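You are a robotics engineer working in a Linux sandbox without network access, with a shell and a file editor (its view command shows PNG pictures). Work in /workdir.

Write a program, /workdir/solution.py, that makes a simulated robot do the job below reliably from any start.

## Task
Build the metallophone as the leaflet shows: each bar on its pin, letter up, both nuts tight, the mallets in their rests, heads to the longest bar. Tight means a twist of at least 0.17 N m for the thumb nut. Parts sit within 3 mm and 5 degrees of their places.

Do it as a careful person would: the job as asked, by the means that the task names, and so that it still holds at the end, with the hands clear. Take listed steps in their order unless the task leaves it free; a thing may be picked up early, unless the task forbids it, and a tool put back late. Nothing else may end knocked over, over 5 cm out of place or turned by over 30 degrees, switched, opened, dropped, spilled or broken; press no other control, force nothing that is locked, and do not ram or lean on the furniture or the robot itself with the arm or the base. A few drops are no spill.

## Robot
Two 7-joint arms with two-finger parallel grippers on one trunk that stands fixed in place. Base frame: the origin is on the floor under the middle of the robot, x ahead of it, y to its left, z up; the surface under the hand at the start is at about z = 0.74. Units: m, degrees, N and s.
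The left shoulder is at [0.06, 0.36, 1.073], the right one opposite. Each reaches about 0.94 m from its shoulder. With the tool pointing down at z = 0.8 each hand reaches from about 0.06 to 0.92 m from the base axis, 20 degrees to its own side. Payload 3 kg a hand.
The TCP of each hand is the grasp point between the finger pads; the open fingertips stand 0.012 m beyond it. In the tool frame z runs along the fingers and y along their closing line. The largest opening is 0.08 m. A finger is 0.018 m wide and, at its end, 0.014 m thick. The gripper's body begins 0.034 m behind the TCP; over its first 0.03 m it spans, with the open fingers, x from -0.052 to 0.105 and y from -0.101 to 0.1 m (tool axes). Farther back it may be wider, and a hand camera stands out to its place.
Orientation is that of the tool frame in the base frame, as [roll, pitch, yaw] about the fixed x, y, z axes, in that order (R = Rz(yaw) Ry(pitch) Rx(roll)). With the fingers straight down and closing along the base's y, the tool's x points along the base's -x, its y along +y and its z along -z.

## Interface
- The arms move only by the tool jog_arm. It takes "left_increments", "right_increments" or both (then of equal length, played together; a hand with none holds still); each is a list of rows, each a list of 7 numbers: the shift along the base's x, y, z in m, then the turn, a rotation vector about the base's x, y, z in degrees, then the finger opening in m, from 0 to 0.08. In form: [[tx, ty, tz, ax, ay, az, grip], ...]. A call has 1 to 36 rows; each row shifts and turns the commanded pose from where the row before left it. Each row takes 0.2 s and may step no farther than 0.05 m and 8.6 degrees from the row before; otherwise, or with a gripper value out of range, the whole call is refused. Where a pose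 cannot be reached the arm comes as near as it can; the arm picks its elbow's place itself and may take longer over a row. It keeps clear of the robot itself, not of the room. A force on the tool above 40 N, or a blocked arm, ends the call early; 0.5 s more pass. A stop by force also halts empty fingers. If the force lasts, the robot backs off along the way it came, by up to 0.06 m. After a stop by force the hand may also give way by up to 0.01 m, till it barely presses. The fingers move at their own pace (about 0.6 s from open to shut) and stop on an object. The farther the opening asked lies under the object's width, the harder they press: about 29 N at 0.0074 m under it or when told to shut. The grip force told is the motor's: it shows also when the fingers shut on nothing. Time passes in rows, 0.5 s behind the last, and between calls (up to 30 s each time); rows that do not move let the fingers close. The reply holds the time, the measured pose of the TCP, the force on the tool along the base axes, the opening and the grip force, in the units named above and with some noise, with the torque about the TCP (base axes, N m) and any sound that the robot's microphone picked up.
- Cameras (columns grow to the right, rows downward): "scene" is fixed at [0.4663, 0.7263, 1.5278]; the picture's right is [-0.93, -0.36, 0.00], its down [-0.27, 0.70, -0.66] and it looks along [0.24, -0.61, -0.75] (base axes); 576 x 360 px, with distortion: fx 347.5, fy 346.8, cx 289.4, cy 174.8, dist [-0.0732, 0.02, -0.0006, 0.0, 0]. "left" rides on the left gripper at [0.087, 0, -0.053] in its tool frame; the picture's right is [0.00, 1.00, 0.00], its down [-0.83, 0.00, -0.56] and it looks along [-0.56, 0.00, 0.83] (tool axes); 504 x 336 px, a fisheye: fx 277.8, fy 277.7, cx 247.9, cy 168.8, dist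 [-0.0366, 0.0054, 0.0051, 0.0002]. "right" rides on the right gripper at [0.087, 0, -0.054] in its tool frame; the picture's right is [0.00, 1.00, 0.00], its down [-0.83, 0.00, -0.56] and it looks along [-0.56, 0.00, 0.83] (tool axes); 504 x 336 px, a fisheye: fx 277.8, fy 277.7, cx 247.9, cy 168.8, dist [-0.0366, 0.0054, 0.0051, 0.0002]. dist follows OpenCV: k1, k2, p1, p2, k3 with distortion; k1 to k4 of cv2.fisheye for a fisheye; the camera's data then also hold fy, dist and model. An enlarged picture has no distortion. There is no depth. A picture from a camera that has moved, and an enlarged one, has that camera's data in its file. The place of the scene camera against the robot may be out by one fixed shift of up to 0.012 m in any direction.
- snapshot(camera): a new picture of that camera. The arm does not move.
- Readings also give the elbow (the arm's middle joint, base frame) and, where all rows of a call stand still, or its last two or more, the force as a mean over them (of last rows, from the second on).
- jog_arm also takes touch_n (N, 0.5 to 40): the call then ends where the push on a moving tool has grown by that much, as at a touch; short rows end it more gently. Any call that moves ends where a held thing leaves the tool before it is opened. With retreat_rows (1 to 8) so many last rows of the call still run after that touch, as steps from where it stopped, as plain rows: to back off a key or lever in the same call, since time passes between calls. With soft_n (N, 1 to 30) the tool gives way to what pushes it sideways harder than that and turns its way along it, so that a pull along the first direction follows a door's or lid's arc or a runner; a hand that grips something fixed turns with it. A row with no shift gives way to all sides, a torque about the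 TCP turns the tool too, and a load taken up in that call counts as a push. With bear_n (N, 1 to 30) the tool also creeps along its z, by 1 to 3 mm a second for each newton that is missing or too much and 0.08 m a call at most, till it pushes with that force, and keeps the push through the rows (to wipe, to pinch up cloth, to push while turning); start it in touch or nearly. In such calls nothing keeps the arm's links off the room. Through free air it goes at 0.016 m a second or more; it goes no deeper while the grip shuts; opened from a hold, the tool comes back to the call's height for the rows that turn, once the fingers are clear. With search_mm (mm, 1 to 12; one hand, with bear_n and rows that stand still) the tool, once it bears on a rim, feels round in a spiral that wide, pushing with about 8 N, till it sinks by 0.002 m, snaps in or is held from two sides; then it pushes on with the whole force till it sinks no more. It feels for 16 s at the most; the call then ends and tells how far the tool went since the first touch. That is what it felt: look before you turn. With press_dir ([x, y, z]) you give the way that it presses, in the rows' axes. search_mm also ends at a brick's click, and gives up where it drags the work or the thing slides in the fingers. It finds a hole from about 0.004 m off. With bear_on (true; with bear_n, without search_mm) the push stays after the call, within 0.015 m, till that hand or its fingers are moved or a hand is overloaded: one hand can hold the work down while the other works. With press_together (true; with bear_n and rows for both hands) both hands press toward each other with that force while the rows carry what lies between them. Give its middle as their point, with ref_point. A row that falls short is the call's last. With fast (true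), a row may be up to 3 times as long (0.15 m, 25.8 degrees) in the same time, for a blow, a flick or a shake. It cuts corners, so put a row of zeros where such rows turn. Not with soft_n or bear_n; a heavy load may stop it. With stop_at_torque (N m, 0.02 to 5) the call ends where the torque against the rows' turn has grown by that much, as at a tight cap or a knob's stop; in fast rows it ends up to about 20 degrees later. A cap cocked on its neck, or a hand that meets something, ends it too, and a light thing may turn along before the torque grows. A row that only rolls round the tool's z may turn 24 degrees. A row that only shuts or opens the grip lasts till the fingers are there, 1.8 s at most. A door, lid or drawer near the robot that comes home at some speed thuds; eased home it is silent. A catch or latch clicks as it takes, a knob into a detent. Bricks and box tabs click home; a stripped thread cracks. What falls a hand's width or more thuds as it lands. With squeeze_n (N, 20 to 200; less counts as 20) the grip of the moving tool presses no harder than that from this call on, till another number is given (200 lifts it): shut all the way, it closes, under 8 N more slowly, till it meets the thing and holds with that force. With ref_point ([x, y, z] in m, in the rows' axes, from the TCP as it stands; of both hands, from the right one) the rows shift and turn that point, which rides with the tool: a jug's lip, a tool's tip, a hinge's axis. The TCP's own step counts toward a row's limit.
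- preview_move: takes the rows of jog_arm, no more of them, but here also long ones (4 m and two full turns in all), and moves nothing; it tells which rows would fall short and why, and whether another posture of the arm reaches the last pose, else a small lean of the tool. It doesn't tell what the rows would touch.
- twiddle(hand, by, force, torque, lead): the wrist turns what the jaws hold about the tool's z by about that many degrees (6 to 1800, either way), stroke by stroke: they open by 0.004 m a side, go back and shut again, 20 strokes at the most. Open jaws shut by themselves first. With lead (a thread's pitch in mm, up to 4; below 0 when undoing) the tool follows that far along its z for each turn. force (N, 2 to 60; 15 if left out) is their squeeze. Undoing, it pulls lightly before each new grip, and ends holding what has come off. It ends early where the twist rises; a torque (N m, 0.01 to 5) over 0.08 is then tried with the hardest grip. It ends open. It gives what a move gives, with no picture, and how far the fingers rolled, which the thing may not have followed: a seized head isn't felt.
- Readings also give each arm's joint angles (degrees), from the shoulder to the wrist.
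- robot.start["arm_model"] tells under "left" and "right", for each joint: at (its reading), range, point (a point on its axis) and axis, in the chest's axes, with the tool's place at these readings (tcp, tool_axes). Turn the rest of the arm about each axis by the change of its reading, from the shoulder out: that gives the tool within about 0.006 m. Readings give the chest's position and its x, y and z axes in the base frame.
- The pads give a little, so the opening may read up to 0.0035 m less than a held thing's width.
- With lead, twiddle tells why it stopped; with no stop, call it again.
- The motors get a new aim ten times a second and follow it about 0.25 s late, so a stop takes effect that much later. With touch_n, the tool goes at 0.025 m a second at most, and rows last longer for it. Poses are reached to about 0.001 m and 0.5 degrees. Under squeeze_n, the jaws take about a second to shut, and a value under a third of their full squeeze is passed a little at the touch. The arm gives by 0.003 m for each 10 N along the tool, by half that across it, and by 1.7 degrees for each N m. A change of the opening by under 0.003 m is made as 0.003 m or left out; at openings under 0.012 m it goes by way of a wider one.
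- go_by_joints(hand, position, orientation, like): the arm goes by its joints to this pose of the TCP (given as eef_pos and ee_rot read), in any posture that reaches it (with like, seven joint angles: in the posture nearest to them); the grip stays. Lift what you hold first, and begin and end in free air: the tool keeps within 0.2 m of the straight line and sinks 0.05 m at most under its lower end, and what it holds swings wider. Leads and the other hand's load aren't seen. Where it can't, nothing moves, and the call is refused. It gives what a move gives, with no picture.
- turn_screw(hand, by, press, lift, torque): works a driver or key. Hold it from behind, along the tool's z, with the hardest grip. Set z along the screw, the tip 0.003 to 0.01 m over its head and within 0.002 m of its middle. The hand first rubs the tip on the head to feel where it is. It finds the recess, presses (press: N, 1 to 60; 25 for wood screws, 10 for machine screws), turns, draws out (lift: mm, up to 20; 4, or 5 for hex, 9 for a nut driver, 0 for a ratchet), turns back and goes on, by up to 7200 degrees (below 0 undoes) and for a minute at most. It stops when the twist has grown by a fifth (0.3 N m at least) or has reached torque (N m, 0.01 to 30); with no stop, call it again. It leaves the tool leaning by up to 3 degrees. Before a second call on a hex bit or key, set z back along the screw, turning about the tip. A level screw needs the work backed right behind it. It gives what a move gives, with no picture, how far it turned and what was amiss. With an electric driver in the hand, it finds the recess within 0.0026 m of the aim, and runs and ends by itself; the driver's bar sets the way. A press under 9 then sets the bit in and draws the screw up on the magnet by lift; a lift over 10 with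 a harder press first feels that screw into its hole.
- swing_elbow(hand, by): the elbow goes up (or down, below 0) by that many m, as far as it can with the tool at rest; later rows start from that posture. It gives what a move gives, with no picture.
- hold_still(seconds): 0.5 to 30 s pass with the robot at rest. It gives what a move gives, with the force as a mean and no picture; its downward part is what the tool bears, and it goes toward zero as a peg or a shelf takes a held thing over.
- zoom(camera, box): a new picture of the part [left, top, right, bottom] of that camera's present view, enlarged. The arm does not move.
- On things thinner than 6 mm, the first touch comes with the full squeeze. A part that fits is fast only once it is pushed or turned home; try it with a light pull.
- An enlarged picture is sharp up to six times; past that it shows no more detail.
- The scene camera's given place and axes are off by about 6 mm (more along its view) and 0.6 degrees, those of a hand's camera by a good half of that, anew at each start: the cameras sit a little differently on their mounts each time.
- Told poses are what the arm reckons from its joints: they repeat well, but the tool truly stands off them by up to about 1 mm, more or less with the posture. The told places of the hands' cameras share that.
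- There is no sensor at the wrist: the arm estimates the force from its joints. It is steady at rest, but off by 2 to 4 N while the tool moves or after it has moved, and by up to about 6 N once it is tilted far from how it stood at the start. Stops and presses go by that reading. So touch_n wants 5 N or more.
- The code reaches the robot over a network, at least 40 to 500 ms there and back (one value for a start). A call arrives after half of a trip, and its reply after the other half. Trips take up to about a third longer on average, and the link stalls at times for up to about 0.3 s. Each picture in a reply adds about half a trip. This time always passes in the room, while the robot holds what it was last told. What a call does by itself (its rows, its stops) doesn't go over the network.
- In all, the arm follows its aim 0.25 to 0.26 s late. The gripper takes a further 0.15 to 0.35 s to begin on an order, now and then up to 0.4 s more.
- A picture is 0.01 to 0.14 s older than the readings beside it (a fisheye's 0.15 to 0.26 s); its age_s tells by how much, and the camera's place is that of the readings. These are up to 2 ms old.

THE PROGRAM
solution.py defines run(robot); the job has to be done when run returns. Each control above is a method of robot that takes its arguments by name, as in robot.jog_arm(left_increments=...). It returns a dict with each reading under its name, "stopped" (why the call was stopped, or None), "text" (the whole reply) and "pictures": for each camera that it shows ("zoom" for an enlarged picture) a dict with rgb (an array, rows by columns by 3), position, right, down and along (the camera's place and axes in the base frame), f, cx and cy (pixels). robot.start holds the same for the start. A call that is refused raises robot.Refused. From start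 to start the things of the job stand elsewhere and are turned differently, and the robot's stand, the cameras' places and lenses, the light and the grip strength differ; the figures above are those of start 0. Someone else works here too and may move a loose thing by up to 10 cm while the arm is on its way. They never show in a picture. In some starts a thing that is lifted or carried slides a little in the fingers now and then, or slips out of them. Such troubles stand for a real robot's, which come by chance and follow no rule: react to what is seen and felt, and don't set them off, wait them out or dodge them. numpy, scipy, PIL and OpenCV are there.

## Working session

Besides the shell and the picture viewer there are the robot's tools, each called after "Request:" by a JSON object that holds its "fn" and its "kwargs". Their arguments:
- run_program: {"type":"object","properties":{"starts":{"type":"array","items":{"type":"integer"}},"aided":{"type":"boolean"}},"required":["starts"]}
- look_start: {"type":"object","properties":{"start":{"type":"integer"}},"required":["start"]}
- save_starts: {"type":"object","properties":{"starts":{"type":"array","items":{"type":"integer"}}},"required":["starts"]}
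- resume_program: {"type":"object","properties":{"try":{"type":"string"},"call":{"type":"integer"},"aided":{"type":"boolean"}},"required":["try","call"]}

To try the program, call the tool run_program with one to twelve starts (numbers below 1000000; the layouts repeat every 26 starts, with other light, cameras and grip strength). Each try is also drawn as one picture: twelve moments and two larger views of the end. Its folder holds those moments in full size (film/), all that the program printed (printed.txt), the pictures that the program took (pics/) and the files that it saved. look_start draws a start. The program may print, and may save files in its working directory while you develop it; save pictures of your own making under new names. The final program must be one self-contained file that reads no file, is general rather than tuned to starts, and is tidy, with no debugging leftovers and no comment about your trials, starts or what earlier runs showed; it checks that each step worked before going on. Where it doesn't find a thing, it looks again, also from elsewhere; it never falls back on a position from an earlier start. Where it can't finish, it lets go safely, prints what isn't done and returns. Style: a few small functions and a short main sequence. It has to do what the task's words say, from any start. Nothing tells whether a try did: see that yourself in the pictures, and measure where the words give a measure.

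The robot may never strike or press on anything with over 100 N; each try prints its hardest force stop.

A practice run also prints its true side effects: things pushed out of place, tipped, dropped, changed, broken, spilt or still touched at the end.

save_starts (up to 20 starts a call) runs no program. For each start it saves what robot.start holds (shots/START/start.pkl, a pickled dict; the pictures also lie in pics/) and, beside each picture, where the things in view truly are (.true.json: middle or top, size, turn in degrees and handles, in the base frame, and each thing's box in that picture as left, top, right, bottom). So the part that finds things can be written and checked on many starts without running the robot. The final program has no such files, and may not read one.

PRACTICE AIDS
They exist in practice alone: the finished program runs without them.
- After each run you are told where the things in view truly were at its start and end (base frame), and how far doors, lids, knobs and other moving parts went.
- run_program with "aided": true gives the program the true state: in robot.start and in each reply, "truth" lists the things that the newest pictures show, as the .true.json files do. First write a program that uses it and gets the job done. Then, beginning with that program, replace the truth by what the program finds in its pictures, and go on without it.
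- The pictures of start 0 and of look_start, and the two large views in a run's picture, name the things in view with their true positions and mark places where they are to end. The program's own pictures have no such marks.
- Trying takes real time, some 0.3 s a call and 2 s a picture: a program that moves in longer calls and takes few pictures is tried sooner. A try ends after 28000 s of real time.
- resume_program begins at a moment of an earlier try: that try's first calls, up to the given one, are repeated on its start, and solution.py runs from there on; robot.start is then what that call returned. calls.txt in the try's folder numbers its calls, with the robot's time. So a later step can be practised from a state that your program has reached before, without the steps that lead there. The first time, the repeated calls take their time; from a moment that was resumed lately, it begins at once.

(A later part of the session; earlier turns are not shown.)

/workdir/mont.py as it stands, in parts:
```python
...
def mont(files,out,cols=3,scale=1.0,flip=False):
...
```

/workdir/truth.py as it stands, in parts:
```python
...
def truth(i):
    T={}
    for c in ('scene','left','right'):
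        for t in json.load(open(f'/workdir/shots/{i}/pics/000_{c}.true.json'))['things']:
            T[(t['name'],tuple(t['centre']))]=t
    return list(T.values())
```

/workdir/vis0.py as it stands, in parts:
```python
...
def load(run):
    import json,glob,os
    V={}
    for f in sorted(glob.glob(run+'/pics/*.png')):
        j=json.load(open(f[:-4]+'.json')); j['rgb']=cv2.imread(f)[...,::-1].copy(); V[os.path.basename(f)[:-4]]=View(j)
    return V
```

```bash
cd /workdir && cat dims.py dims2.py lib0.py truth.py mont.py solution.py; ls shots/0 shots/0/pics; cat shots/0/pics/000_scene.true.json | head -80
```

```text
import sys
exec(open('src/a_geom.py').read()+open('src/b_model.py').read())
import vis0
from vis0 import load
D=dict(base=9,bw0=61,bw1=83,bwz=34,fy=0.5,slope=0.0915,fww=13,fwz=46,fz=48,fw=10,fl=320,pegr=4.3,pegs=56,pitch=38,studx=171,study=72,studr=3,studs=87,
 r0=-85,r1=45,rw=10,ry=-78,rl=60,rz=20,
 rl_=368,rw_=18,rh=12,rf=14,rfw=13,blk=26,blkh=33,rhole=3.9,pinr=1.8,pins=26,
 sh=10,shole=3.9,bhole=2.6,bat=0.276,nr=12.3,nh=13,nhole=3.1,mr=4,mb=11,mx=104,ml=-115,bw=25,bh=6,L0=142,L1=134,L2=123,L3=109,L4=150,L5=130,L6=116,L7=106)
def build(d):
    g=type('g',(),d); M={}
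    m=Model(); a=np.degrees(np.arctan(g.slope))
    m.box('wood',(0,0,g.base/2),(370,220,g.base),step=8)
    m.box('wood',(0,(g.bw0+g.bw1)/2,(9+g.bwz)/2),(370,g.bw1-g.bw0,g.bwz-9),step=(12))
    m.box('wood',(0,g.fy,(9+g.fwz)/2),(371,g.fww,g.fwz-9),a,step=8,flat=True)
    m.box('felt',(0,g.fy,g.fz-1),(g.fl,g.fw,2),a,flat=True)
    for k in range(-4,5): m.post('dark',k*g.pitch,g.fy+k*g.pitch*g.slope,g.fz,g.pegs,g.pegr)
    for s in (-1,1): m.rod('x',(s*g.studx,g.study,50),(s*g.studx,g.study,86),g.studr)
    for x in (g.r0,g.r1): m.box('wood',(x,g.ry,(9+g.rz)/2),(g.rw,g.rl,g.rz-9))
    M['frame']=m
    m=Model(); m.box('wood',(0,0,g.rh/2),(g.rl_-2*g.blk,g.rw_,g.rh)); m.box('felt',(0,0,g.rf-1),(g.rl_-2*g.blk,g.rfw,2),flat=True)
    for s in (-1,1):
        m.box('wood',(s*(g.rl_-g.blk)/2,0,g.blkh/2),(g.blk,g.rw_,g.blkh),step=4.3); m.circle('dark',(s*g.studx,0,g.blkh),g.rhole)
    for k in range(8): m.post('dark',(k-3.5)*g.pitch,0,g.rf,g.pins,g.pinr)
    M['rail']=m
    m=Model(); m.box('strip',(0,0,g.sh/2),(368,18,g.sh),step=4.3)
    for s in (-1,1): m.circle('dark',(s*g.studx,0,g.sh),g.shole)
    M['strip']=m
    for i in range(8):
        L=d[f'L{i}']; m=Model(); m.box('x',(0,0,g.bh/2),(L,g.bw,g.bh),step=3.1416); m.circle('dark',(L*g.bat,0,g.bh),g.bhole); M[f'b{i}']=m
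    m=Model(); m.circle('nut',(0,0,g.nh),g.nr,36,-1); m.circle('nut',(0,0,0),g.nr,36,1); m.circle('dark',(0,0,g.nh),g.nhole); M['nut']=m
    m=Model(); m.rod('x',(g.ml,0,0),(90,0,0),g.mr,4.1); m.ball('red',(g.mx,0,0),g.mb); m.line('x',(g.ml,-2,3.5),(g.ml,2,3.5),1); M['mallet']=m
    return M
exec(open('src/d_view.py').read())
import json,glob,os
def loadv(run,cams):
    V={}; cur=None
    for f in sorted(glob.glob(run+'/pics/*.png')):
        n=os.path.basename(f)[:-4]
        if 'scene' in n or n.startswith('000'): continue
        if 'zoom' not in n: cur=n[4:]
        j=json.load(open(f[:-4]+'.json')); j['rgb']=cv2.imread(f)[...,::-1].copy()
        v=View(j,cams[cur]); v.hand=cur
        tool=v.told@inv(MOUNT)
        v.hiders=[(tool@pose_mm(0,s*55,-12),np.array([12,18,26])*MM) for s in (-1,1)]+[(tool@pose_mm(0,0,-60),np.array([35,105,28])*MM)]
        V[n]=v
    return V
MOUNT=pose((0.087,0,-0.053)); MOUNT[:3,:3]=Rotation.from_matrix(np.array([[0,1,0],[-.83,0,-.56],[-.56,0,.83]]).T).as_matrix()
def draw(v,items,scale=1):
    im=cv2.resize(v.lens['rgb'][...,::-1],None,fx=scale,fy=scale,interpolation=cv2.INTER_CUBIC)
    for m,T in items:
        pl,out,off,cl,px=find_edges(v,m,T,0.001)
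        for p,o,c,x in zip(v.pixels(pl),off,cl,px):
            cv2.circle(im,tuple(np.round(((p+.5)*scale-.5)*16).astype(int)),14,(0,255,0) if abs(o)<max(3e-4,.7*x) and c>.4 else (255,0,255),-1,cv2.LINE_AA,4)
    return im
if __name__=='__main__':
    cams={'left':Camera(),'right':Camera()}; c=np.load('tmp/cal19.npy'); cams['left'].mount=twist(np.r_[c[:3],-c[3:]])
    V=loadv('runs/006_start19',cams)
    P={'frame':pose((.736,.0782,.74),-83.96),'rail':pose((.7658,.437,.7545),0),'b0':pose((.6725,.3845,.754)),'b1':pose((.8585,.327,.754)),'b2':pose((.858,.3835,.754)),'b3':pose((.6727,.3265,.754)),
       'nut':pose((.608,.4807,.746)),'mallet':pose((.766,.4823,.7595))}
    Z=[v for n,v in V.items() if v.hand=='left' and 'zoom' in n]
    d=dict(D); names=list(P)
    for it in range(5):
        M=build(d)
        out=fit([(M[n],P[n],spread(3,[.3,.3,1]) if n!='b0' else spread([3,3,.01],[.3,.3,1])) for n in names],Z,reaches=(1.5,1) if it==0 else (0.8,),camera=cams['left']); P=dict(zip(names,out))
        # dimension update
        keys=[k for k in d if k not in('sh','shole','L4','L5','L6','L7','studs','mx')]
        Ms={k:build({**d,k:d[k]+1e-4}) for k in keys}
        H=np.eye(len(keys))*2; b=np.zeros(len(keys))
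        for n in names:
            m=M[n]; dr={k:(Ms[k][n].rows-m.rows)/1e-4 for k in keys if len(Ms[k][n].rows)==len(m.rows)}
            W=apply(P[n],m.rows[:,:3])
            for v in Z:
                pl,o,off,cl,px=find_edges(v,m,P[n],0.0015 if it<2 else 0.0008)
                if not len(pl): continue
                t=m.rows[:,3:6]@P[n][:3,:3].T; Wp=W+unit(np.cross(unit(W-v.eye),t))*m.rows[:,6:7]
                from scipy.spatial import cKDTree
                idx=cKDTree(Wp).query(pl)[1]
                J=np.array([np.sum(dr[k][idx,:3]@P[n][:3,:3].T*o,1)+dr[k][idx,6] if k in dr else 0*off for k in keys]).T*1000
                J[:,keys.index('slope')]/=300; J[:,keys.index('bat')]/=100
                w=cl**2/(1+(off*1000/(0.8 if it<2 else 0.4))**2)
                H+=J.T*w@J; b+=J.T*w@off*1000
        s=np.linalg.solve(H,b); s[keys.index('slope')]/=300; s[keys.index('bat')]/=100
        for k,x in zip(keys,s): d[k]+=x
    print(' '.join(f'{k}={d[k]:.{4 if k in ("slope","bat") else 2}f}' for k in keys))
    for n in names: print(n,(P[n][:3,3]*1000).round(2),Rotation.from_matrix(P[n][:3,:3]).as_euler('xyz',degrees=True).round(2))
    print(gap(np.eye(4),cams['left'].mount)*np.r_[[1000]*3,[57.3]*3])
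    M=build(d)
    import pickle; pickle.dump((d,P,cams['left'].mount),open('tmp/dims.pkl','wb'))
    from mont import mont
    mont([draw(V[k+'_zoom'],[(M[n],P[n]) for n in names]) for k in '007 009 014 016 019 024 056 057 072'.split()],'tmp/a.png')
from dims import *
import pickle
from scipy.spatial import cKDTree
d,P,mount=pickle.load(open('tmp/dims.pkl','rb'))
d.update(base=10,r1=50,ry=-80,rz=24,pitch=38,studx=171,study=72,bw=25,bh=6,rl_=368,rw_=18,nh=13,mb=11,mr=4,ml=-115,blkh=33,bwz=34,rl=60,rw=10,r0=-85)
fixed=('pitch','bw','rl_','rw_','nh','mb','ml','L4','L5','L6','L7','studs','mx','sh','shole','base','study','rl','rw','r0','r1','ry','rz','blkh')
cams={'left':Camera(),'right':Camera()}; cams['left'].mount=mount
G={}
for run in ('006','009'):
    for n,v in loadv(f'runs/{run}_start19',cams).items():
        if v.hand=='left' and 'zoom' in n: G.setdefault((run,)+tuple(np.round(v.eye/0.02)),[]).append(v)
G=list(G.values()); print(len(G))
PP={}
for it in range(5):
    M=build(d); keys=[k for k in d if k not in fixed]
    Ms={k:build({**d,k:d[k]+1e-4}) for k in keys}
    H=np.eye(len(keys))*.5; b=np.zeros(len(keys))
    for n in P:
        m=M[n]; dr={k:(Ms[k][n].rows-m.rows)/1e-4 for k in keys if len(Ms[k][n].rows)==len(m.rows)}
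        for gi,Z in enumerate(G):
            T=fit([(m,PP.get((n,gi),P[n]),spread(1.5,.2))],Z,(1.5,1) if it==0 else (.7,))[0]; PP[n,gi]=T
            W=apply(T,m.rows[:,:3]); JJ=[];ww=[];oo=[]
            for v in Z:
                pl,o,off,cl,px=find_edges(v,m,T,0.0012 if it<2 else 0.0007)
                if not len(pl): continue
                t=m.rows[:,3:6]@T[:3,:3].T; Wp=W+unit(np.cross(unit(W-v.eye),t))*m.rows[:,6:7]
                idx=cKDTree(Wp).query(pl)[1]
                J=np.array([np.sum(dr[k][idx,:3]@T[:3,:3].T*o,1)+dr[k][idx,6] if k in dr else 0*off for k in keys]).T*1000
                J[:,keys.index('slope')]/=300; J[:,keys.index('bat')]/=100
                JJ.append(np.c_[J,leverage(T,pl,o)*[1,1,1,10,10,10]]); ww.append(cl**2/(1+(off*1000/(0.6 if it<2 else 0.3))**2)); oo.append(off*1000)
            if not JJ: continue
            J=np.vstack(JJ);w=np.concatenate(ww);o=np.concatenate(oo); A=J.T*w@J; c=J.T*w@o; K=len(keys)
            I=np.linalg.inv(A[K:,K:]+np.diag([.5,.5,.5,5,5,5])); H+=A[:K,:K]-A[:K,K:]@I@A[K:,:K]; b+=c[:K]-A[:K,K:]@I@c[K:]
    s=np.linalg.solve(H,b); s[keys.index('slope')]/=300; s[keys.index('bat')]/=100
    for k,x in zip(keys,s): d[k]+=x
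    if it>2: print(' '.join(f'{k}={d[k]:.{4 if k in ("slope","bat") else 2}f}' for k in keys))
for gi,Z in enumerate(G): print(Z[0].eye.round(2),{n:(gap(P[n],PP[n,gi])*np.r_[[1000]*3,[57.3]*3]).round(2).tolist() for n in ('frame','rail')})
import numpy as np, cv2, pickle
from scipy.spatial.transform import Rotation as Rot
DOWN=np.diag([-1.,1,-1])
def Rz(a): return Rot.from_euler('z',a,degrees=True).as_matrix()
def Ry(a): return Rot.from_euler('y',a,degrees=True).as_matrix()
def Rx(a): return Rot.from_euler('x',a,degrees=True).as_matrix()
class Arm:
    def __init__(s,robot,hand):
        s.robot=robot; s.hand=hand; s.r=robot.start; s.grip=0.08
    @property
    def p(s): return np.array(s.r[s.hand+'_eef_pos'])
    @property
    def R(s): return Rot.from_euler('xyz',s.r[s.hand+'_ee_rot'],degrees=True).as_matrix()
    def jog(s,rows,**k):
        s.r=s.robot.jog_arm(**{s.hand+'_increments':[[float(v) for v in r] for r in rows]},**k)
        h=s.hand
        print('jog',h,len(rows),k,'t',s.r['time_s'],s.r[h+'_eef_pos'],s.r[h+'_ee_rot'],'F',s.r[h+'_contact_force'],'w',s.r[h+'_width'],s.r[h+'_grip_force'],s.r['stopped'])
        return s.r
    def move(s,p,R=None,step=0.04,astep=8,**k):
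        d=np.array(p)-s.p
        w=np.zeros(3) if R is None else Rot.from_matrix(R@s.R.T).as_rotvec(degrees=True)
        n=int(max(1,np.ceil(np.linalg.norm(d)/step),np.ceil(np.linalg.norm(w)/astep)))
        rows=[[*(d/n),*(w/n),s.grip]]*n
        for i in range(0,n,36): s.jog(rows[i:i+36],**k)
        return s.r
    def snap(s): return s.robot.snapshot(camera=s.hand)
    def zoom(s,box): return s.robot.zoom(camera=s.hand,box=box)
import json,pickle,numpy as np
def truth(i):
    T={}
    for c in ('scene','left','right'):
        for t in json.load(open(f'/workdir/shots/{i}/pics/000_{c}.true.json'))['things']:
            T[(t['name'],tuple(t['centre']))]=t
    return list(T.values())
import cv2,numpy as np,sys,glob,os
def mont(files,out,cols=3,scale=1.0,flip=False):
    ims=[]
    for f in files:
        im=cv2.imread(f) if isinstance(f,str) else f
        if flip: im=im[::-1,::-1]
        im=cv2.resize(im,None,fx=scale,fy=scale,interpolation=cv2.INTER_AREA if scale<1 else cv2.INTER_CUBIC)
        if isinstance(f,str): cv2.putText(im,os.path.basename(f)[:-4],(3,14),0,0.5,(0,255,255),1)
        ims.append(im)
    h=max(i.shape[0] for i in ims); w=max(i.shape[1] for i in ims)
    rows=(len(ims)+cols-1)//cols
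    M=np.zeros((rows*h,cols*w,3),np.uint8)
    for k,i in enumerate(ims): M[k//cols*h:k//cols*h+i.shape[0],k%cols*w:k%cols*w+i.shape[1]]=i
    cv2.imwrite(out,M)
if __name__=='__main__':
    mont(sys.argv[4:],sys.argv[1],int(sys.argv[2]),float(sys.argv[3]))
import numpy as np, cv2, pickle
from scipy.spatial.transform import Rotation as Rot
DOWN=np.diag([-1.,1,-1])
def Rz(a): return Rot.from_euler('z',a,degrees=True).as_matrix()
def Ry(a): return Rot.from_euler('y',a,degrees=True).as_matrix()
def Rx(a): return Rot.from_euler('x',a,degrees=True).as_matrix()
class Arm:
    def __init__(s,robot,hand):
        s.robot=robot; s.hand=hand; s.r=robot.start; s.grip=0.08
    @property
    def p(s): return np.array(s.r[s.hand+'_eef_pos'])
    @property
    def R(s): return Rot.from_euler('xyz',s.r[s.hand+'_ee_rot'],degrees=True).as_matrix()
    def jog(s,rows,**k):
        s.r=s.robot.jog_arm(**{s.hand+'_increments':[[float(v) for v in r] for r in rows]},**k)
        h=s.hand
        print('jog',h,len(rows),k,'t',s.r['time_s'],s.r[h+'_eef_pos'],s.r[h+'_ee_rot'],'F',s.r[h+'_contact_force'],'w',s.r[h+'_width'],s.r[h+'_grip_force'],s.r['stopped'])
        return s.r
    def move(s,p,R=None,step=0.04,astep=8,**k):
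        d=np.array(p)-s.p
        w=np.zeros(3) if R is None else Rot.from_matrix(R@s.R.T).as_rotvec(degrees=True)
        n=int(max(1,np.ceil(np.linalg.norm(d)/step),np.ceil(np.linalg.norm(w)/astep)))
        rows=[[*(d/n),*(w/n),s.grip]]*n
        for i in range(0,n,36): s.jog(rows[i:i+36],**k)
        return s.r
    def snap(s): return s.robot.snapshot(camera=s.hand)
    def zoom(s,box): return s.robot.zoom(camera=s.hand,box=box)
def project(c,P):
    P=np.atleast_2d(P)-c['position']; q=P@np.array([c['right'],c['down'],c['along']]).T
    r=np.hypot(q[:,0],q[:,1]); th=np.arctan2(r,q[:,2]); k=c['dist']
    td=th*(1+k[0]*th**2+k[1]*th**4+k[2]*th**6+k[3]*th**8)
    return np.c_[c['cx']+c['f']*td*q[:,0]/r,c['cy']+c['fy']*td*q[:,1]/r]
def look(A,pts,size):
    A.jog([[0,0,0,0,0,0,A.grip]]*2)
    r=A.snap(); c=r['pictures'][A.hand]
    for P in pts:
        u,v=project(c,P)[0]
        if not(20<u<484 and 20<v<326): print('out',P); continue
        h=size/2
        A.zoom([max(0,int(u-h)),max(0,int(v-h)),min(504,int(u+h)),min(336,int(v+h))])
def run(robot):
    L=Arm(robot,'left'); Rr=Arm(robot,'right')
    Rr.move([0.5,-0.45,1.05])
    C=np.array([0.736,0.079,0.74]); F=Rz(-84)
    W=lambda x,y,z: C+F@np.array([x,y,z])
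    L.move([0.76,0.05,1.0],Ry(-12)@DOWN)
    L.move([0.84,0.0,0.93],Ry(-35)@DOWN); look(L,[[1.03,-0.03,0.80]],90)
    L.move([0.70,0.18,0.95],Rz(-84)@DOWN)
    L.move(W(-.11,-.078,.075),Rz(-84)@DOWN); look(L,[W(-.085,-.078,.02)],190); 
    L.move(W(0.02,-.078,.075),Rz(-84)@DOWN); look(L,[W(.045,-.078,.02)],190); 
    L.move(W(0.115,-.078,.075),Rz(-84)@DOWN); look(L,[W(.045,-.078,.02)],220); 
    L.move(W(-.015,-.078,.075),Rz(-84)@DOWN); look(L,[W(-.085,-.078,.02)],220); 
    L.move(W(-.1,.0,.13),Rz(0)@DOWN)
    L.move(W(-.171,.04,.11),Rz(6)@DOWN); look(L,[W(-.171,.072,.08),W(-.152,-.013,.055)],70); 
    L.move([0.74,0.36,0.9],Rz(90)@DOWN)
    L.move([0.765,0.41,0.80],Rz(90)@DOWN); look(L,[[.746,.438,.778],[.608,.438,.77]],70); 
    L.move([0.74,0.36,0.95],DOWN)
    L.grip=0.025
    L.move([0.62,0.0,0.93],Rz(40)@DOWN); 
    Rr.move([0.47,-0.125,0.90],Rz(40)@Ry(-45)@DOWN); look(Rr,[[0.62,0,0.945]],130)
    L.move([0.62,0.0,0.93],Rz(-50)@DOWN); look(Rr,[[0.62,0,0.945]],130)
    L.move([0.6,0.3,1.0],DOWN)
    Rr.move([0.55,-0.25,0.95],DOWN)
    Rr.move([0.62,-0.32,0.90],Rz(90)@DOWN)
    Rr.move([0.62,-0.31,0.80],Rz(90)@DOWN); look(Rr,[[.6,-.289,.76],[.597,-.332,.755]],120)
shots/0:
pics
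start.pkl

shots/0/pics:
000_left.json
000_left.png
000_left.true.json
000_right.json
000_right.png
000_right.true.json
000_scene.json
000_scene.png
000_scene.true.json
{"time_s": 0.0, "things": [{"name": "metallophone frame", "centre": [0.755, 0.057, 0.784], "size": [0.37, 0.22, 0.089], "yaw": 177.0, "tilt": 0, "foot_top_z": [0.74, 0.829], "box": [217, 113, 356, 211]}, {"name": "pin rail", "centre": [0.765, 0.438, 0.77], "size": [0.368, 0.018, 0.033], "yaw": 0.0, "tilt": 0, "foot_top_z": [0.754, 0.787], "box": [155, 233, 298, 298]}, {"name": "keeper strip", "centre": [0.748, -0.272, 0.759], "size": [0.368, 0.018, 0.01], "yaw": 1.0, "tilt": 0, "foot_top_z": [0.754, 0.764], "box": [275, 88, 375, 112]}, {"name": "red tone bar", "centre": [0.838, -0.159, 0.757], "size": [0.025, 0.15, 0.006], "yaw": -89.0, "tilt": 0, "foot_top_z": [0.754, 0.76], "box": [267, 106, 311, 120]}, {"name": "orange tone bar", "centre": [0.673, 0.385, 0.757], "size": [0.025, 0.142, 0.006], "yaw": -90.0, "tilt": 0, "foot_top_z": [0.754, 0.76], "box": [240, 247, 298, 277]}, {"name": "yellow tone bar", "centre": [0.858, 0.327, 0.757], "size": [0.025, 0.134, 0.006], "yaw": -90.0, "tilt": 0, "foot_top_z": [0.754, 0.76], "box": [189, 208, 238, 231]}, {"name": "green tone bar", "centre": [0.654, -0.222, 0.757], "size": [0.025, 0.13, 0.006], "yaw": -89.0, "tilt": 0, "foot_top_z": [0.754, 0.76], "box": [326, 107, 341, 116]}, {"name": "teal tone bar", "centre": [0.858, 0.385, 0.757], "size": [0.025, 0.123, 0.006], "yaw": -90.0, "tilt": 0, "foot_top_z": [0.754, 0.76], "box": [179, 226, 226, 249]}, {"name": "blue tone bar", "centre": [0.653, -0.164, 0.757], "size": [0.025, 0.116, 0.006], "yaw": -89.0, "tilt": 0, "foot_top_z": [0.754, 0.76], "box": [323, 118, 340, 127]}, {"name": "purple tone bar", "centre": [0.673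, 0.327, 0.757], "size": [0.025, 0.109, 0.006], "yaw": -90.0, "tilt": 0, "foot_top_z": [0.754, 0.76], "box": [256, 230, 300, 253]}, {"name": "white tone bar", "centre": [0.839, -0.217, 0.757], "size": [0.025, 0.106, 0.006], "yaw": -89.0, "tilt": 0, "foot_top_z": [0.754, 0.76], "box": [279, 97, 310, 109]}, {"name": "mallet", "centre": [0.765, 0.483, 0.758], "size": [0.23, 0.022, 0.022], "yaw": 180.0, "tilt": 9, "foot_top_z": [0.745, 0.77], "box": [172, 264, 261, 303]}, {"name": "mallet", "centre": [0.749, -0.318, 0.758], "size": [0.23, 0.022, 0.022], "yaw": -179.0, "tilt": 9, "foot_top_z": [0.745, 0.77], "box": [297, 84, 336, 96]}, {"name": "thumb nut", "centre": [0.608, 0.481, 0.751], "size": [0.025, 0.025, 0.013], "yaw": 180.0, "tilt": 0, "foot_top_z": [0.745, 0.758], "box": [273, 302, 284, 314]}, {"name": "thumb nut", "centre": [0.755, -0.22, 0.751], "size": [0.025, 0.025, 0.013], "yaw": -146.0, "tilt": 0, "foot_top_z": [0.745, 0.758], "box": [313, 105, 320, 111]}, {"name": "keeper tray", "centre": [0.747, -0.237, 0.749], "size": [0.215, 0.385, 0.018], "yaw": -89.0, "tilt": 0, "foot_top_z": [0.74, 0.758], "box": [259, 82, 379, 140]}]}
```

View /workdir/start0/pics/000_scene.png

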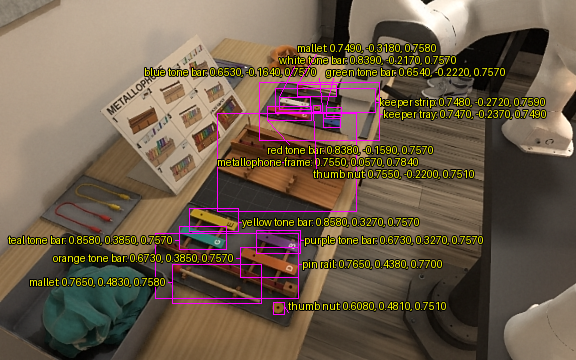

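```bash
cd /workdir && python3 mont.py tmp/a.png 4 0.85 $(for i in 0 5 13 17 19 22; do echo shots/$i/pics/000_left.png shots/$i/pics/000_right.png; done); python3 -c "
import pickle
s=pickle.load(open('shots/0/start.pkl','rb'))
print(s.keys()); print(s['arm_model']); print({k:{a:b for a,b in v.items() if a!='rgb'} for k,v in s['pictures'].items()})
"; cat vis0.py; cat runs/007_start0/printed.txt | cut -c1-200 | tail -40
```

```text
dict_keys(['stopped', 'text', 'time_s', 'left_eef_pos', 'left_ee_rot', 'left_contact_force', 'left_torque', 'left_width', 'left_grip_force', 'left_joint angles', 'left_elbow', 'right_eef_pos', 'right_ee_rot', 'right_contact_force', 'right_torque', 'right_width', 'right_grip_force', 'right_joint angles', 'right_elbow', 'chest position', 'chest axes', 'pictures', 'arm_model'])
{'left': {'at': [16.7, -0.65, 6.61, 123.32, 0.22, 57.41, 23.25], 'range': [[-164.0, 164.0], [-99.0, 99.0], [-164.0, 164.0], [6.0, 174.0], [-164.0, 164.0], [-33.0, 179.0], [-209.0, 119.0]], 'point': [[0.06, 0.36, 0.0], [0.06, 0.36, 0.0], [0.0566, 0.361, 0.316], [0.1323, 0.3284, 0.3169], [0.4701, 0.183, 0.1791], [0.4701, 0.183, 0.1791], [0.5508, 0.1482, 0.072]], 'axis': [[0.0, 0.0, -1.0], [0.2874, 0.9578, 0.0], [0.0109, -0.0033, -0.9999], [0.3958, 0.9184, 0.0013], [-0.7733, 0.3325, 0.5398], [0.3938, 0.9192, -0.002], [0.002, 0.0013, 1.0]], 'slides': [False, False, False, False, False, False, False], 'tcp': [0.5506, 0.1481, -0.028], 'tool_axes': [[-1.0, -0.001, 0.002], [-0.001, 1.0, -0.0013], [-0.002, -0.0013, -1.0]]}, 'right': {'at': [9.57, -4.43, 5.13, 125.64, 0.43, 58.76, 14.32], 'range': [[-164.0, 164.0], [-99.0, 99.0], [-164.0, 164.0], [6.0, 174.0], [-164.0, 164.0], [-33.0, 179.0], [-209.0, 119.0]], 'point': [[0.06, -0.36, 0.0], [0.06, -0.36, 0.0], [0.0359, -0.3641, 0.3151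], [0.1155, -0.3432, 0.3214], [0.4747, -0.2499, 0.1929], [0.4747, -0.2499, 0.1929], [0.56, -0.228, 0.0859]], 'axis': [[0.0, 0.0, 1.0], [-0.1663, 0.9861, 0.0], [-0.0762, -0.0129, 0.997], [-0.2535, 0.9673, -0.0069], [0.8281, 0.2133, -0.5183], [-0.2497, 0.9683, -0.0004], [0.0004, -0.0003, -1.0]], 'slides': [False, False, False, False, False, False, False], 'tcp': [0.56, -0.228, -0.0141], 'tool_axes': [[-1.0, -0.0024, -0.0004], [-0.0024, 1.0, -0.0003], [0.0004, -0.0003, -1.0]]}}
{'scene': {'position': array([0.4663, 0.7263, 1.5278]), 'right': array([-0.9311, -0.3648,  0.    ]), 'down': array([-0.2744,  0.7003, -0.659 ]), 'along': array([ 0.2404, -0.6136, -0.7521]), 'f': 347.5, 'cx': 289.4, 'cy': 174.8, 'fy': 346.8, 'dist': array([-0.0732,  0.02  , -0.0006,  0.    ,  0.    ]), 'model': 'radial', 'age_s': 0.105}, 'right': {'position': array([ 0.4722, -0.2281,  1.1126]), 'right': array([-0.0039,  1.    , -0.002 ]), 'down': array([0.8265, 0.0044, 0.5628]), 'along': array([ 5.628e-01,  5.000e-04, -8.265e-01]), 'f': 277.8, 'cx': 247.9, 'cy': 168.8, 'fy': 277.7, 'dist': array([-0.0366,  0.0054,  0.0051,  0.0002]), 'model': 'fisheye', 'age_s': 0.207}, 'left': {'position': array([0.4644, 0.1473, 1.0975]), 'right': array([-0.0027,  1.    , -0.0033]), 'down': array([0.8279, 0.0041, 0.5609]), 'along': array([ 0.5609, -0.0011, -0.8279]), 'f': 277.8, 'cx': 247.9, 'cy': 168.8, 'fy': 277.7, 'dist': array([-0.0366,  0.0054,  0.0051,  0.0002]), 'model': 'fisheye', 'age_s': 0.23}}
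import numpy as np, cv2, pickle
from scipy.spatial.transform import Rotation as Rot
from scipy.optimize import least_squares
def rv(v): return Rot.from_rotvec(v).as_matrix()
def Rz(a): return Rot.from_euler('z',a,degrees=True).as_matrix()
class View:
    def __init__(s,pic,hand=None):
        s.pic=pic; s.hand=hand; s.rgb=pic['rgb']; s.cal=np.zeros(6)
        A=np.array([pic['right'],pic['down'],pic['along']]); u,_,vt=np.linalg.svd(A); s.A0=u@vt; s.p0=np.array(pic['position'])
    def pose(s,cal=None):
        cal=s.cal if cal is None else cal
        return s.p0+cal[:3]@s.A0, rv(cal[3:])@s.A0
    def project(s,P,cal=None):
        p,A=s.pose(cal); c=s.pic
        q=(np.asarray(P)-p)@A.T
        x,y,z=q[...,0],q[...,1],q[...,2]
        if c.get('model')=='fisheye':
            r=np.hypot(x,y)+1e-12; th=np.arctan2(r,z); k=c['dist']
            g=th*(1+k[0]*th**2+k[1]*th**4+k[2]*th**6+k[3]*th**8)/r
        else:
            g=1/np.maximum(z,1e-6)
            if 'dist' in c:
                r2=(x*x+y*y)*g*g; k=c['dist']; g=g*(1+k[0]*r2+k[1]*r2*r2)
        return np.stack([c['cx']+c['f']*g*x,c['cy']+c.get('fy',c['f'])*g*y],-1)
    def ray(s,uv,cal=None):
        p,A=s.pose(cal); c=s.pic
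        return p,np.array([(uv[0]-c['cx'])/c['f'],(uv[1]-c['cy'])/c['f'],1])@A
    def onplane(s,uv,z,cal=None):
        p,d=s.ray(uv,cal); return p+d*(z-p[2])/d[2]
    def ortho(s,C,yaw,xr,yr,z,res):
        X,Y=np.meshgrid(np.arange(xr[0],xr[1],res),np.arange(yr[1],yr[0],-res))
        P=np.stack([X,Y,X*0],-1)@Rz(yaw).T+[C[0],C[1],z]
        uv=s.project(P).astype(np.float32)
        return cv2.remap(s.rgb,uv[...,0],uv[...,1],cv2.INTER_LINEAR)
def load(run):
    import json,glob,os
    V={}
    for f in sorted(glob.glob(run+'/pics/*.png')):
        j=json.load(open(f[:-4]+'.json')); j['rgb']=cv2.imread(f)[...,::-1].copy(); V[os.path.basename(f)[:-4]]=View(j)
    return V
jog left 3 {} t 26.9 [0.7502, 0.0571, 0.7985] [179.8, -0.3, -177.7] F [-0.2, -0.8, -7.9] w 0.0141 29.1 None
time_s: 28.8
left_eef_pos: [0.7502, 0.0572, 0.7989]
left_ee_rot: [-179.9, -0.3, -177.3]
left_contact_force: [-0.4, -0.7, -8.2]
left_mean force: [-0.37, -0.69, -8.22]
left_torque: [0.17, -0.14, 0.03]
left_width: 0.0141
left_grip_force: 29.4
left_joint angles: [20.6, 57.6, 4.5, 69.8, -4.5, 53.0, 28.4]
left_elbow: [0.349, 0.245, 1.173]
right_eef_pos: [0.5006, -0.4495, 1.0501]
right_ee_rot: [180.0, 0.0, -179.9]
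right_contact_force: [0.4, 0.5, -2.1]
right_mean force: [0.42, 0.43, -2.06]
right_torque: [-0.23, -0.12, 0.1]
right_width: 0.0802
right_grip_force: 0.1
right_joint angles: [-1.8, -15.7, -9.3, 138.9, -3.0, 56.6, -9.2]
right_elbow: [0.053, -0.3731, 1.399]
chest position: [0.0002, -0.0, 1.0731]
chest axes: [[1.0, 0.0, -0.0002], [0.0, 1.0, 0.0], [0.0002, 0.0, 1.0]]
   TRUE metallophone frame [0.755, 0.058, 0.81] 177.0 0
jog left 3 {} t 31.2 [0.74, 0.0826, 0.8011] [-179.9, 0.1, -177.6] F [-0.5, -0.5, -8.1] w 0.0141 28.7 None
jog left 24 {} t 37.0 [0.7207, 0.0828, 0.8009] [-179.9, -0.1, -85.0] F [-0.4, -0.7, -7.9] w 0.0141 28.8 None
   TRUE metallophone frame [0.719, 0.087, 0.811] -90.0 0
jog left 5 {} t 39.5 [0.6804, 0.0822, 0.7998] [179.9, 0.4, -84.4] F [-0.7, -0.4, -8.1] w 0.0141 29.1 None
jog left 6 {'touch_n': 8} t 42.0 [0.6798, 0.0829, 0.7736] [179.9, -0.2, -84.8] F [-0.3, -0.3, -6.7] w 0.0141 28.9 stopped in row 6 (left hand): the force on the tool changed by as much as was asked; t
jog left 1 {} t 43.5 [0.6798, 0.0828, 0.7738] [179.9, -0.2, -84.8] F [-0.5, 0.1, 0.0] w 0.0399 0.0 None
jog left 5 {} t 45.5 [0.6796, 0.0837, 0.9494] [-179.7, -0.1, -84.8] F [-0.7, -0.4, 0.7] w 0.0399 0.0 None
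   TRUE metallophone frame [0.678, 0.088, 0.784] -90.0 0
jog left 12 {} t 49.4 [0.6005, 0.1996, 0.9998] [179.8, 0.3, 179.9] F [-1.4, 0.3, 0.1] w 0.0399 0.0 None
jog left 1 {} t 51.3 [0.6006, 0.1996, 0.9998] [179.8, 0.2, -179.9] F [-1.3, 0.3, 0.0] w 0.0798 0.1 None
jog left 1 {} t 53.9 [0.6006, 0.1996, 0.9998] [179.8, 0.2, -179.9] F [-1.3, 0.3, -0.1] w 0.0399 0.0 None
jog left 1 {} t 55.9 [0.6006, 0.1996, 0.9998] [179.8, 0.2, -179.9] F [-1.4, 0.3, -0.1] w 0.0251 0.1 None
jog left 1 {} t 57.9 [0.6006, 0.1996, 0.9998] [179.8, 0.2, -179.9] F [-1.5, 0.2, -0.1] w 0.0 23.0 None
jog left 6 {} t 61.1 [0.6198, -0.0006, 0.9304] [179.9, 0.2, 179.9] F [-1.4, 0.2, -0.1] w 0.0251 0.1 None
jog right 8 {} t 64.0 [0.4504, -0.2007, 0.9293] [-179.7, 39.8, -140.0] F [-0.7, 1.6, 0.2] w 0.0802 0.0 None
jog left 6 {} t 66.7 [0.62, 0.0003, 0.9295] [-179.8, -0.3, -139.7] F [-1.0, -0.2, 0.5] w 0.0251 0.1 None
jog left 12 {} t 71.1 [0.6202, -0.0001, 0.93] [-179.9, -0.1, 129.4] F [-1.3, -0.7, 1.3] w 0.0251 0.1 None
```

View /workdir/tmp/a.png

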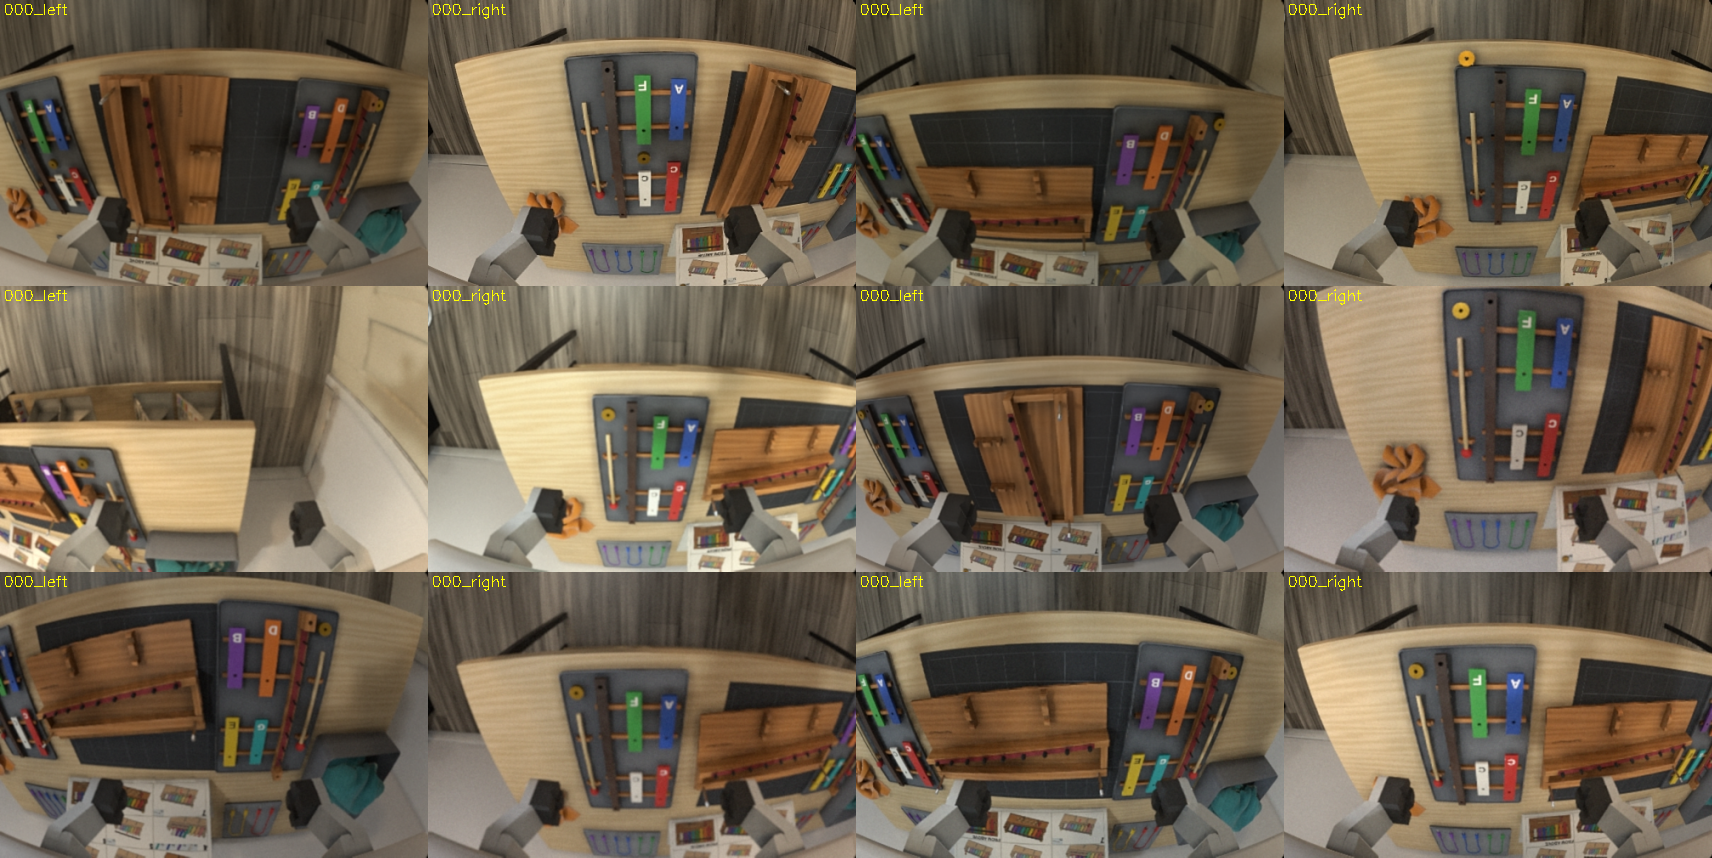

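```bash
cd /workdir && ls runs/009_start19/pics/*.png runs/007_start0/pics/*.png | tr '\n' ' '; python3 mont.py tmp/a.png 4 0.8 $(ls runs/009_start19/pics/*.png | tail -12)
```

```text
runs/007_start0/pics/000_left.png runs/007_start0/pics/000_right.png runs/007_start0/pics/000_scene.png runs/007_start0/pics/019_left.png runs/007_start0/pics/024_left.png runs/007_start0/pics/028_left.png runs/007_start0/pics/032_left.png runs/007_start0/pics/038_left.png runs/007_start0/pics/042_left.png runs/007_start0/pics/044_left.png runs/007_start0/pics/047_left.png runs/007_start0/pics/049_left.png runs/007_start0/pics/050_scene.png runs/007_start0/pics/054_right.png runs/007_start0/pics/056_right.png runs/007_start0/pics/057_zoom.png runs/007_start0/pics/060_right.png runs/007_start0/pics/061_zoom.png runs/009_start19/pics/000_left.png runs/009_start19/pics/000_right.png runs/009_start19/pics/000_scene.png runs/009_start19/pics/006_left.png runs/009_start19/pics/007_zoom.png runs/009_start19/pics/012_left.png runs/009_start19/pics/013_zoom.png runs/009_start19/pics/017_left.png runs/009_start19/pics/018_zoom.png runs/009_start19/pics/021_left.png runs/009_start19/pics/022_zoom.png runs/009_start19/pics/026_left.png runs/009_start19/pics/027_zoom.png runs/009_start19/pics/032_left.png runs/009_start19/pics/033_zoom.png runs/009_start19/pics/034_zoom.png runs/009_start19/pics/039_left.png runs/009_start19/pics/040_zoom.png runs/009_start19/pics/041_zoom.png runs/009_start19/pics/047_right.png runs/009_start19/pics/048_zoom.png runs/009_start19/pics/052_right.png runs/009_start19/pics/053_zoom.png runs/009_start19/pics/061_right.png runs/009_start19/pics/062_zoom.png runs/009_start19/pics/063_zoom.png 
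```

View /workdir/tmp/a.png

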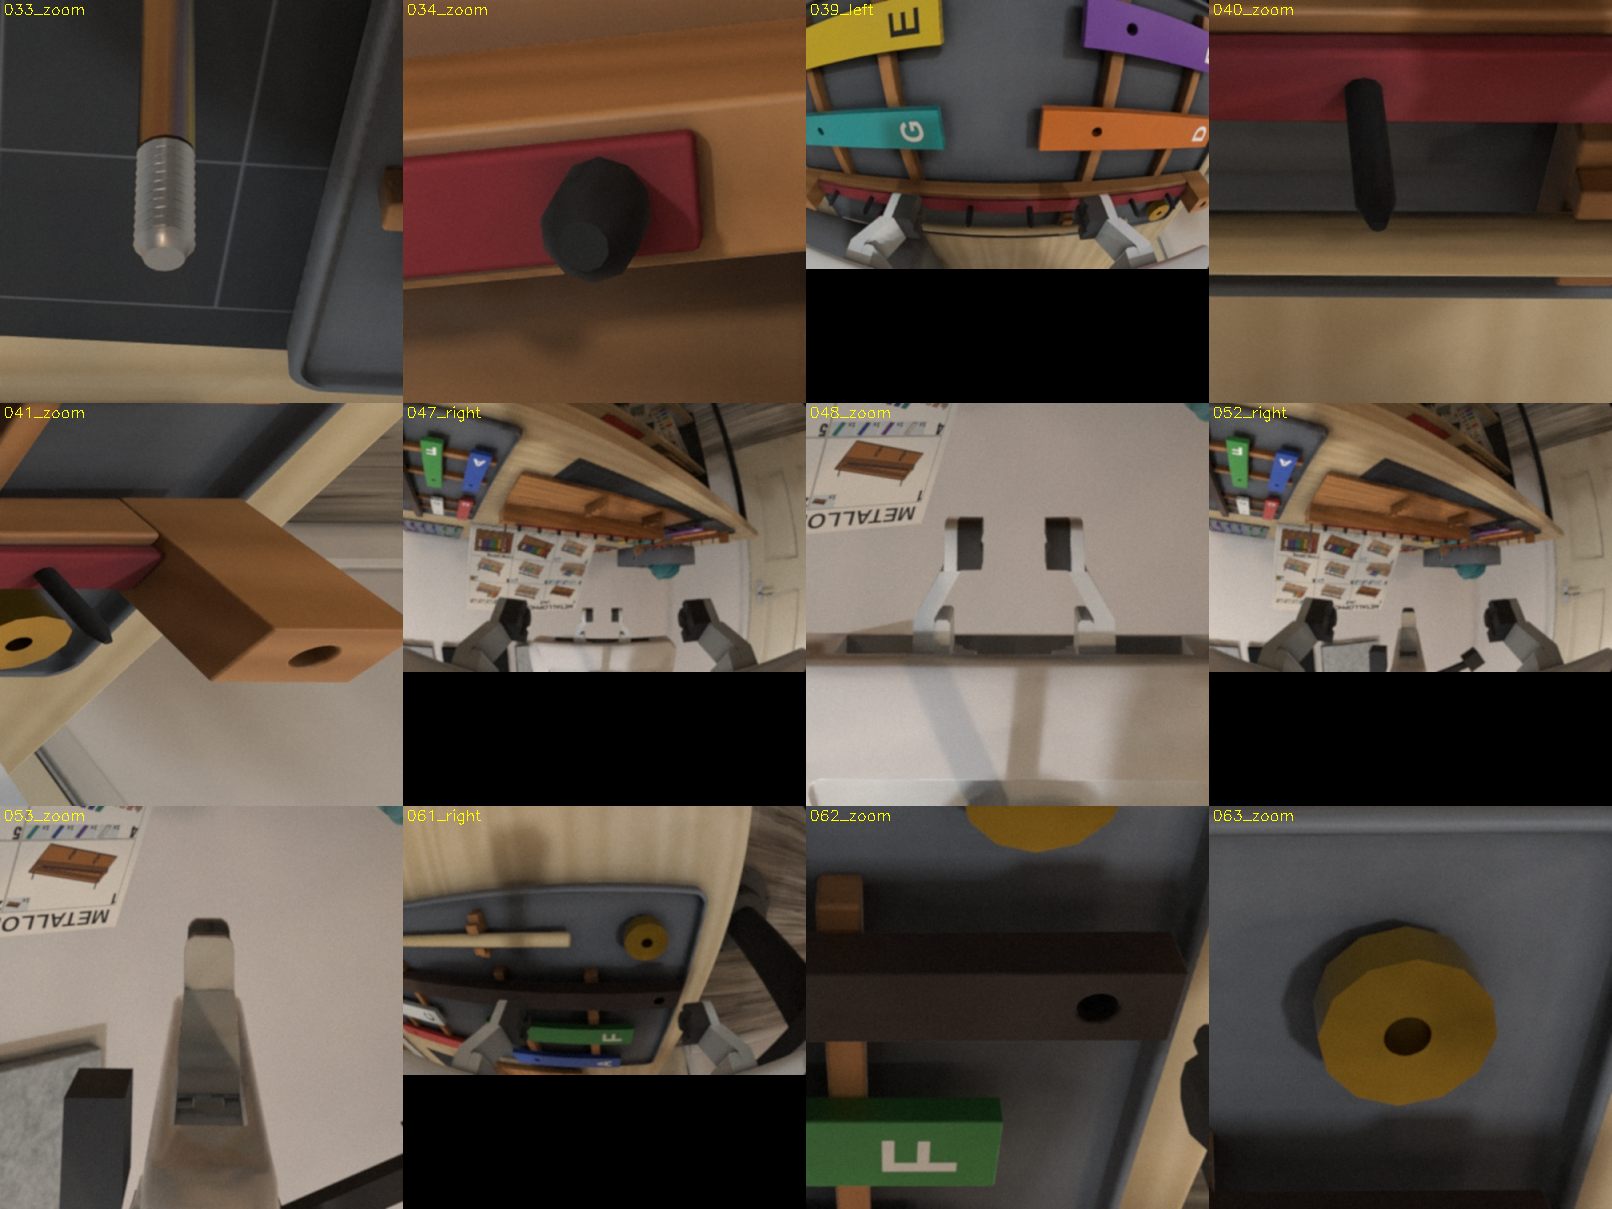

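```bash
cd /workdir && python3 - <<'E'
import cv2
from mont import mont
a=cv2.imread('shots/17/pics/000_right.png')[0:260,150:410]
b=cv2.imread('shots/13/pics/000_right.png')[100:300,170:370]
c=cv2.imread('runs/007_start0/pics/050_scene.png')[0:360,100:460]
f=lambda x:cv2.resize(x,(504,504),interpolation=cv2.INTER_CUBIC)
mont(['runs/009_start19/pics/%s_zoom.png'%k for k in ('013','018','022','027')]+[f(a),f(b),f(c),'runs/007_start0/pics/061_zoom.png'],'tmp/a.png',4,0.85)
E
python3 - <<'E'
import sys; sys.path.insert(0,'/workdir')
from truth import truth
import pickle
for i in range(26):
    T=truth(i); g=lambda n:[t for t in T if t['name']==n]
    f=g('metallophone frame')[0]; s=pickle.load(open(f'/workdir/shots/{i}/start.pkl','rb'))
    print(i,f['centre'][:2],f['yaw'],'purple',[t['centre'][:2] for t in g('purple tone bar')],'blue',[(t['centre'][:2],t['yaw']) for t in g('blue tone bar')],s['left_eef_pos'],s['left_ee_rot'][2],s['right_eef_pos'], sorted(set(t['name'] for t in T if not any(k in t['name'] for k in('bar','nut','mallet','rail','strip','frame')))))
E
```

```text
0 [0.755, 0.057] 177.0 purple [[0.673, 0.327]] blue [([0.653, -0.164], -89.0)] [0.5507, 0.1478, 1.0451] 180.0 [0.5597, -0.2284, 1.0588] ['keeper tray']
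1 [0.74, -0.007] 175.0 purple [[0.672, 0.227]] blue [([0.662, -0.252], -90.0)] [0.4799, 0.07, 1.0035] 180.0 [0.5635, -0.3686, 1.0764] ['keeper tray']
2 [0.758, 0.021] -167.0 purple [[0.672, 0.277]] blue [([0.665, -0.219], -89.0)] [0.6647, 0.1638, 0.9944] -180.0 [0.5644, -0.3134, 1.0396] []
3 [0.76, 0.135] -171.0 purple [[0.673, 0.377]] blue [([0.665, -0.115], -94.0)] [0.6196, 0.3093, 1.024] 179.9 [0.4921, -0.2055, 1.0754] []
4 [0.742, 0.072] -89.0 purple [[0.673, 0.327]] blue [([0.667, -0.174], -88.0)] [0.4932, 0.1611, 1.0791] 180.0 [0.634, -0.2803, 0.9901] ['keeper tray']
5 [0.807, 0.088] -88.0 purple [[0.673, 0.327]] blue [([0.672, -0.167], -90.0)] [0.506, 0.219, 1.0207] 180.0 [0.5623, -0.2866, 1.0465] ['keeper tray']
6 [0.769, -0.058] -174.0 purple [[0.673, 0.227]] blue [([0.662, -0.255], -91.0)] [0.5816, 0.1648, 1.0481] -180.0 [0.5484, -0.3511, 0.9869] ['keeper tray']
7 [0.799, 0.029] -97.0 purple [[0.672, 0.277]] blue [([0.653, -0.222], -90.0)] [0.6277, 0.1164, 1.0769] 180.0 [0.5422, -0.3503, 1.0455] ['keeper tray']
8 [0.77, 0.011] 172.0 purple [[0.672, 0.327]] blue [([0.672, -0.167], -90.0)] [0.5785, 0.179, 1.0386] 179.9 [0.4801, -0.2722, 1.0678] []
9 [0.758, 0.07] -88.0 purple [[0.673, 0.327]] blue [([0.673, -0.173], -93.0)] [0.5679, 0.2206, 0.9958] 179.9 [0.472, -0.2315, 1.0563] []
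10 [0.804, 0.086] -90.0 purple [[0.672, 0.327]] blue [([0.663, -0.158], -89.0)] [0.5255, 0.2348, 1.0602] 180.0 [0.5511, -0.3065, 1.0565] ['keeper tray']
11 [0.753, 0.127] -96.0 purple [[0.673, 0.377]] blue [([0.67, -0.116], -90.0)] [0.5274, 0.2243, 1.0575] 179.9 [0.5012, -0.1848, 1.0112] ['keeper tray']
12 [0.78, 0.125] -92.0 purple [[0.673, 0.377]] blue [([0.68, -0.129], -89.0)] [0.5425, 0.1792, 1.0924] -179.9 [0.5268, -0.2505, 1.0643] ['keeper tray']
13 [0.753, -0.022] -87.0 purple [[0.673, 0.227]] blue [([0.68, -0.268], -91.0)] [0.4137, 0.5857, 0.9964] 180.0 [0.4887, -0.3627, 1.0613] ['keeper tray']
14 [0.781, 0.071] -91.0 purple [[0.673, 0.327]] blue [([0.657, -0.172], -91.0)] [0.6564, 0.1962, 1.0763] -180.0 [0.6087, -0.3428, 0.9867] ['keeper tray']
15 [0.757, 0.133] -85.0 purple [[0.673, 0.377]] blue [([0.668, -0.114], -94.0)] [0.5382, 0.2032, 1.0561] -180.0 [0.5351, -0.236, 1.0202] ['keeper tray']
16 [0.743, 0.086] 180.0 purple [[0.673, 0.377]] blue [([0.669, -0.111], -89.0)] [0.5519, 0.2378, 1.0941] -180.0 [0.5017, -0.1739, 1.089] ['keeper tray']
17 [0.771, 0.22] 3.0 purple [[0.672, 0.427]] blue [([0.681, -0.066], -90.0)] [0.4999, 0.291, 1.0692] -180.0 [0.6785, -0.1681, 1.0506] ['keeper tray']
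18 [0.794, 0.133] -94.0 purple [[0.673, 0.377]] blue [([0.673, -0.112], -91.0)] [0.5079, 0.2484, 1.0871] -180.0 [0.5402, -0.1843, 1.0317] ['keeper tray']
19 [0.736, 0.079] -84.0 purple [[0.673, 0.327]] blue [([0.659, -0.177], -89.0)] [0.6241, 0.2823, 1.0728] 180.0 [0.5022, -0.2259, 1.0355] []
20 [0.803, 0.082] -91.0 purple [[0.672, 0.327]] blue [([0.667, -0.165], -88.0)] [0.3798, 0.632, 1.0057] -180.0 [0.5377, -0.2899, 0.9883] ['keeper tray']
21 [0.805, 0.084] -90.0 purple [[0.673, 0.327]] blue [([0.676, -0.165], -88.0)] [0.5112, 0.2438, 1.0451] 180.0 [0.6168, -0.2383, 1.0297] ['keeper tray']
22 [0.767, 0.074] -86.0 purple [[0.673, 0.327]] blue [([0.661, -0.175], -89.0)] [0.5676, 0.1898, 1.0249] 179.9 [0.5452, -0.2077, 1.0269] ['keeper tray']
23 [0.766, 0.012] -8.0 purple [[0.673, 0.277]] blue [([0.672, -0.21], -96.0)] [0.6195, 0.1596, 0.9962] 179.9 [0.5217, -0.3417, 0.9887] ['keeper tray']
24 [0.774, -0.041] -180.0 purple [[0.672, 0.277]] blue [([0.654, -0.228], -89.0)] [0.5973, 0.1237, 1.0219] -179.9 [0.5288, -0.3842, 1.0502] ['keeper tray']
25 [0.791, 0.076] -88.0 purple [[0.673, 0.327]] blue [([0.674, -0.172], -89.0)] [0.6062, 0.2713, 1.0705] -180.0 [0.5913, -0.3097, 0.991] ['keeper tray']
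```

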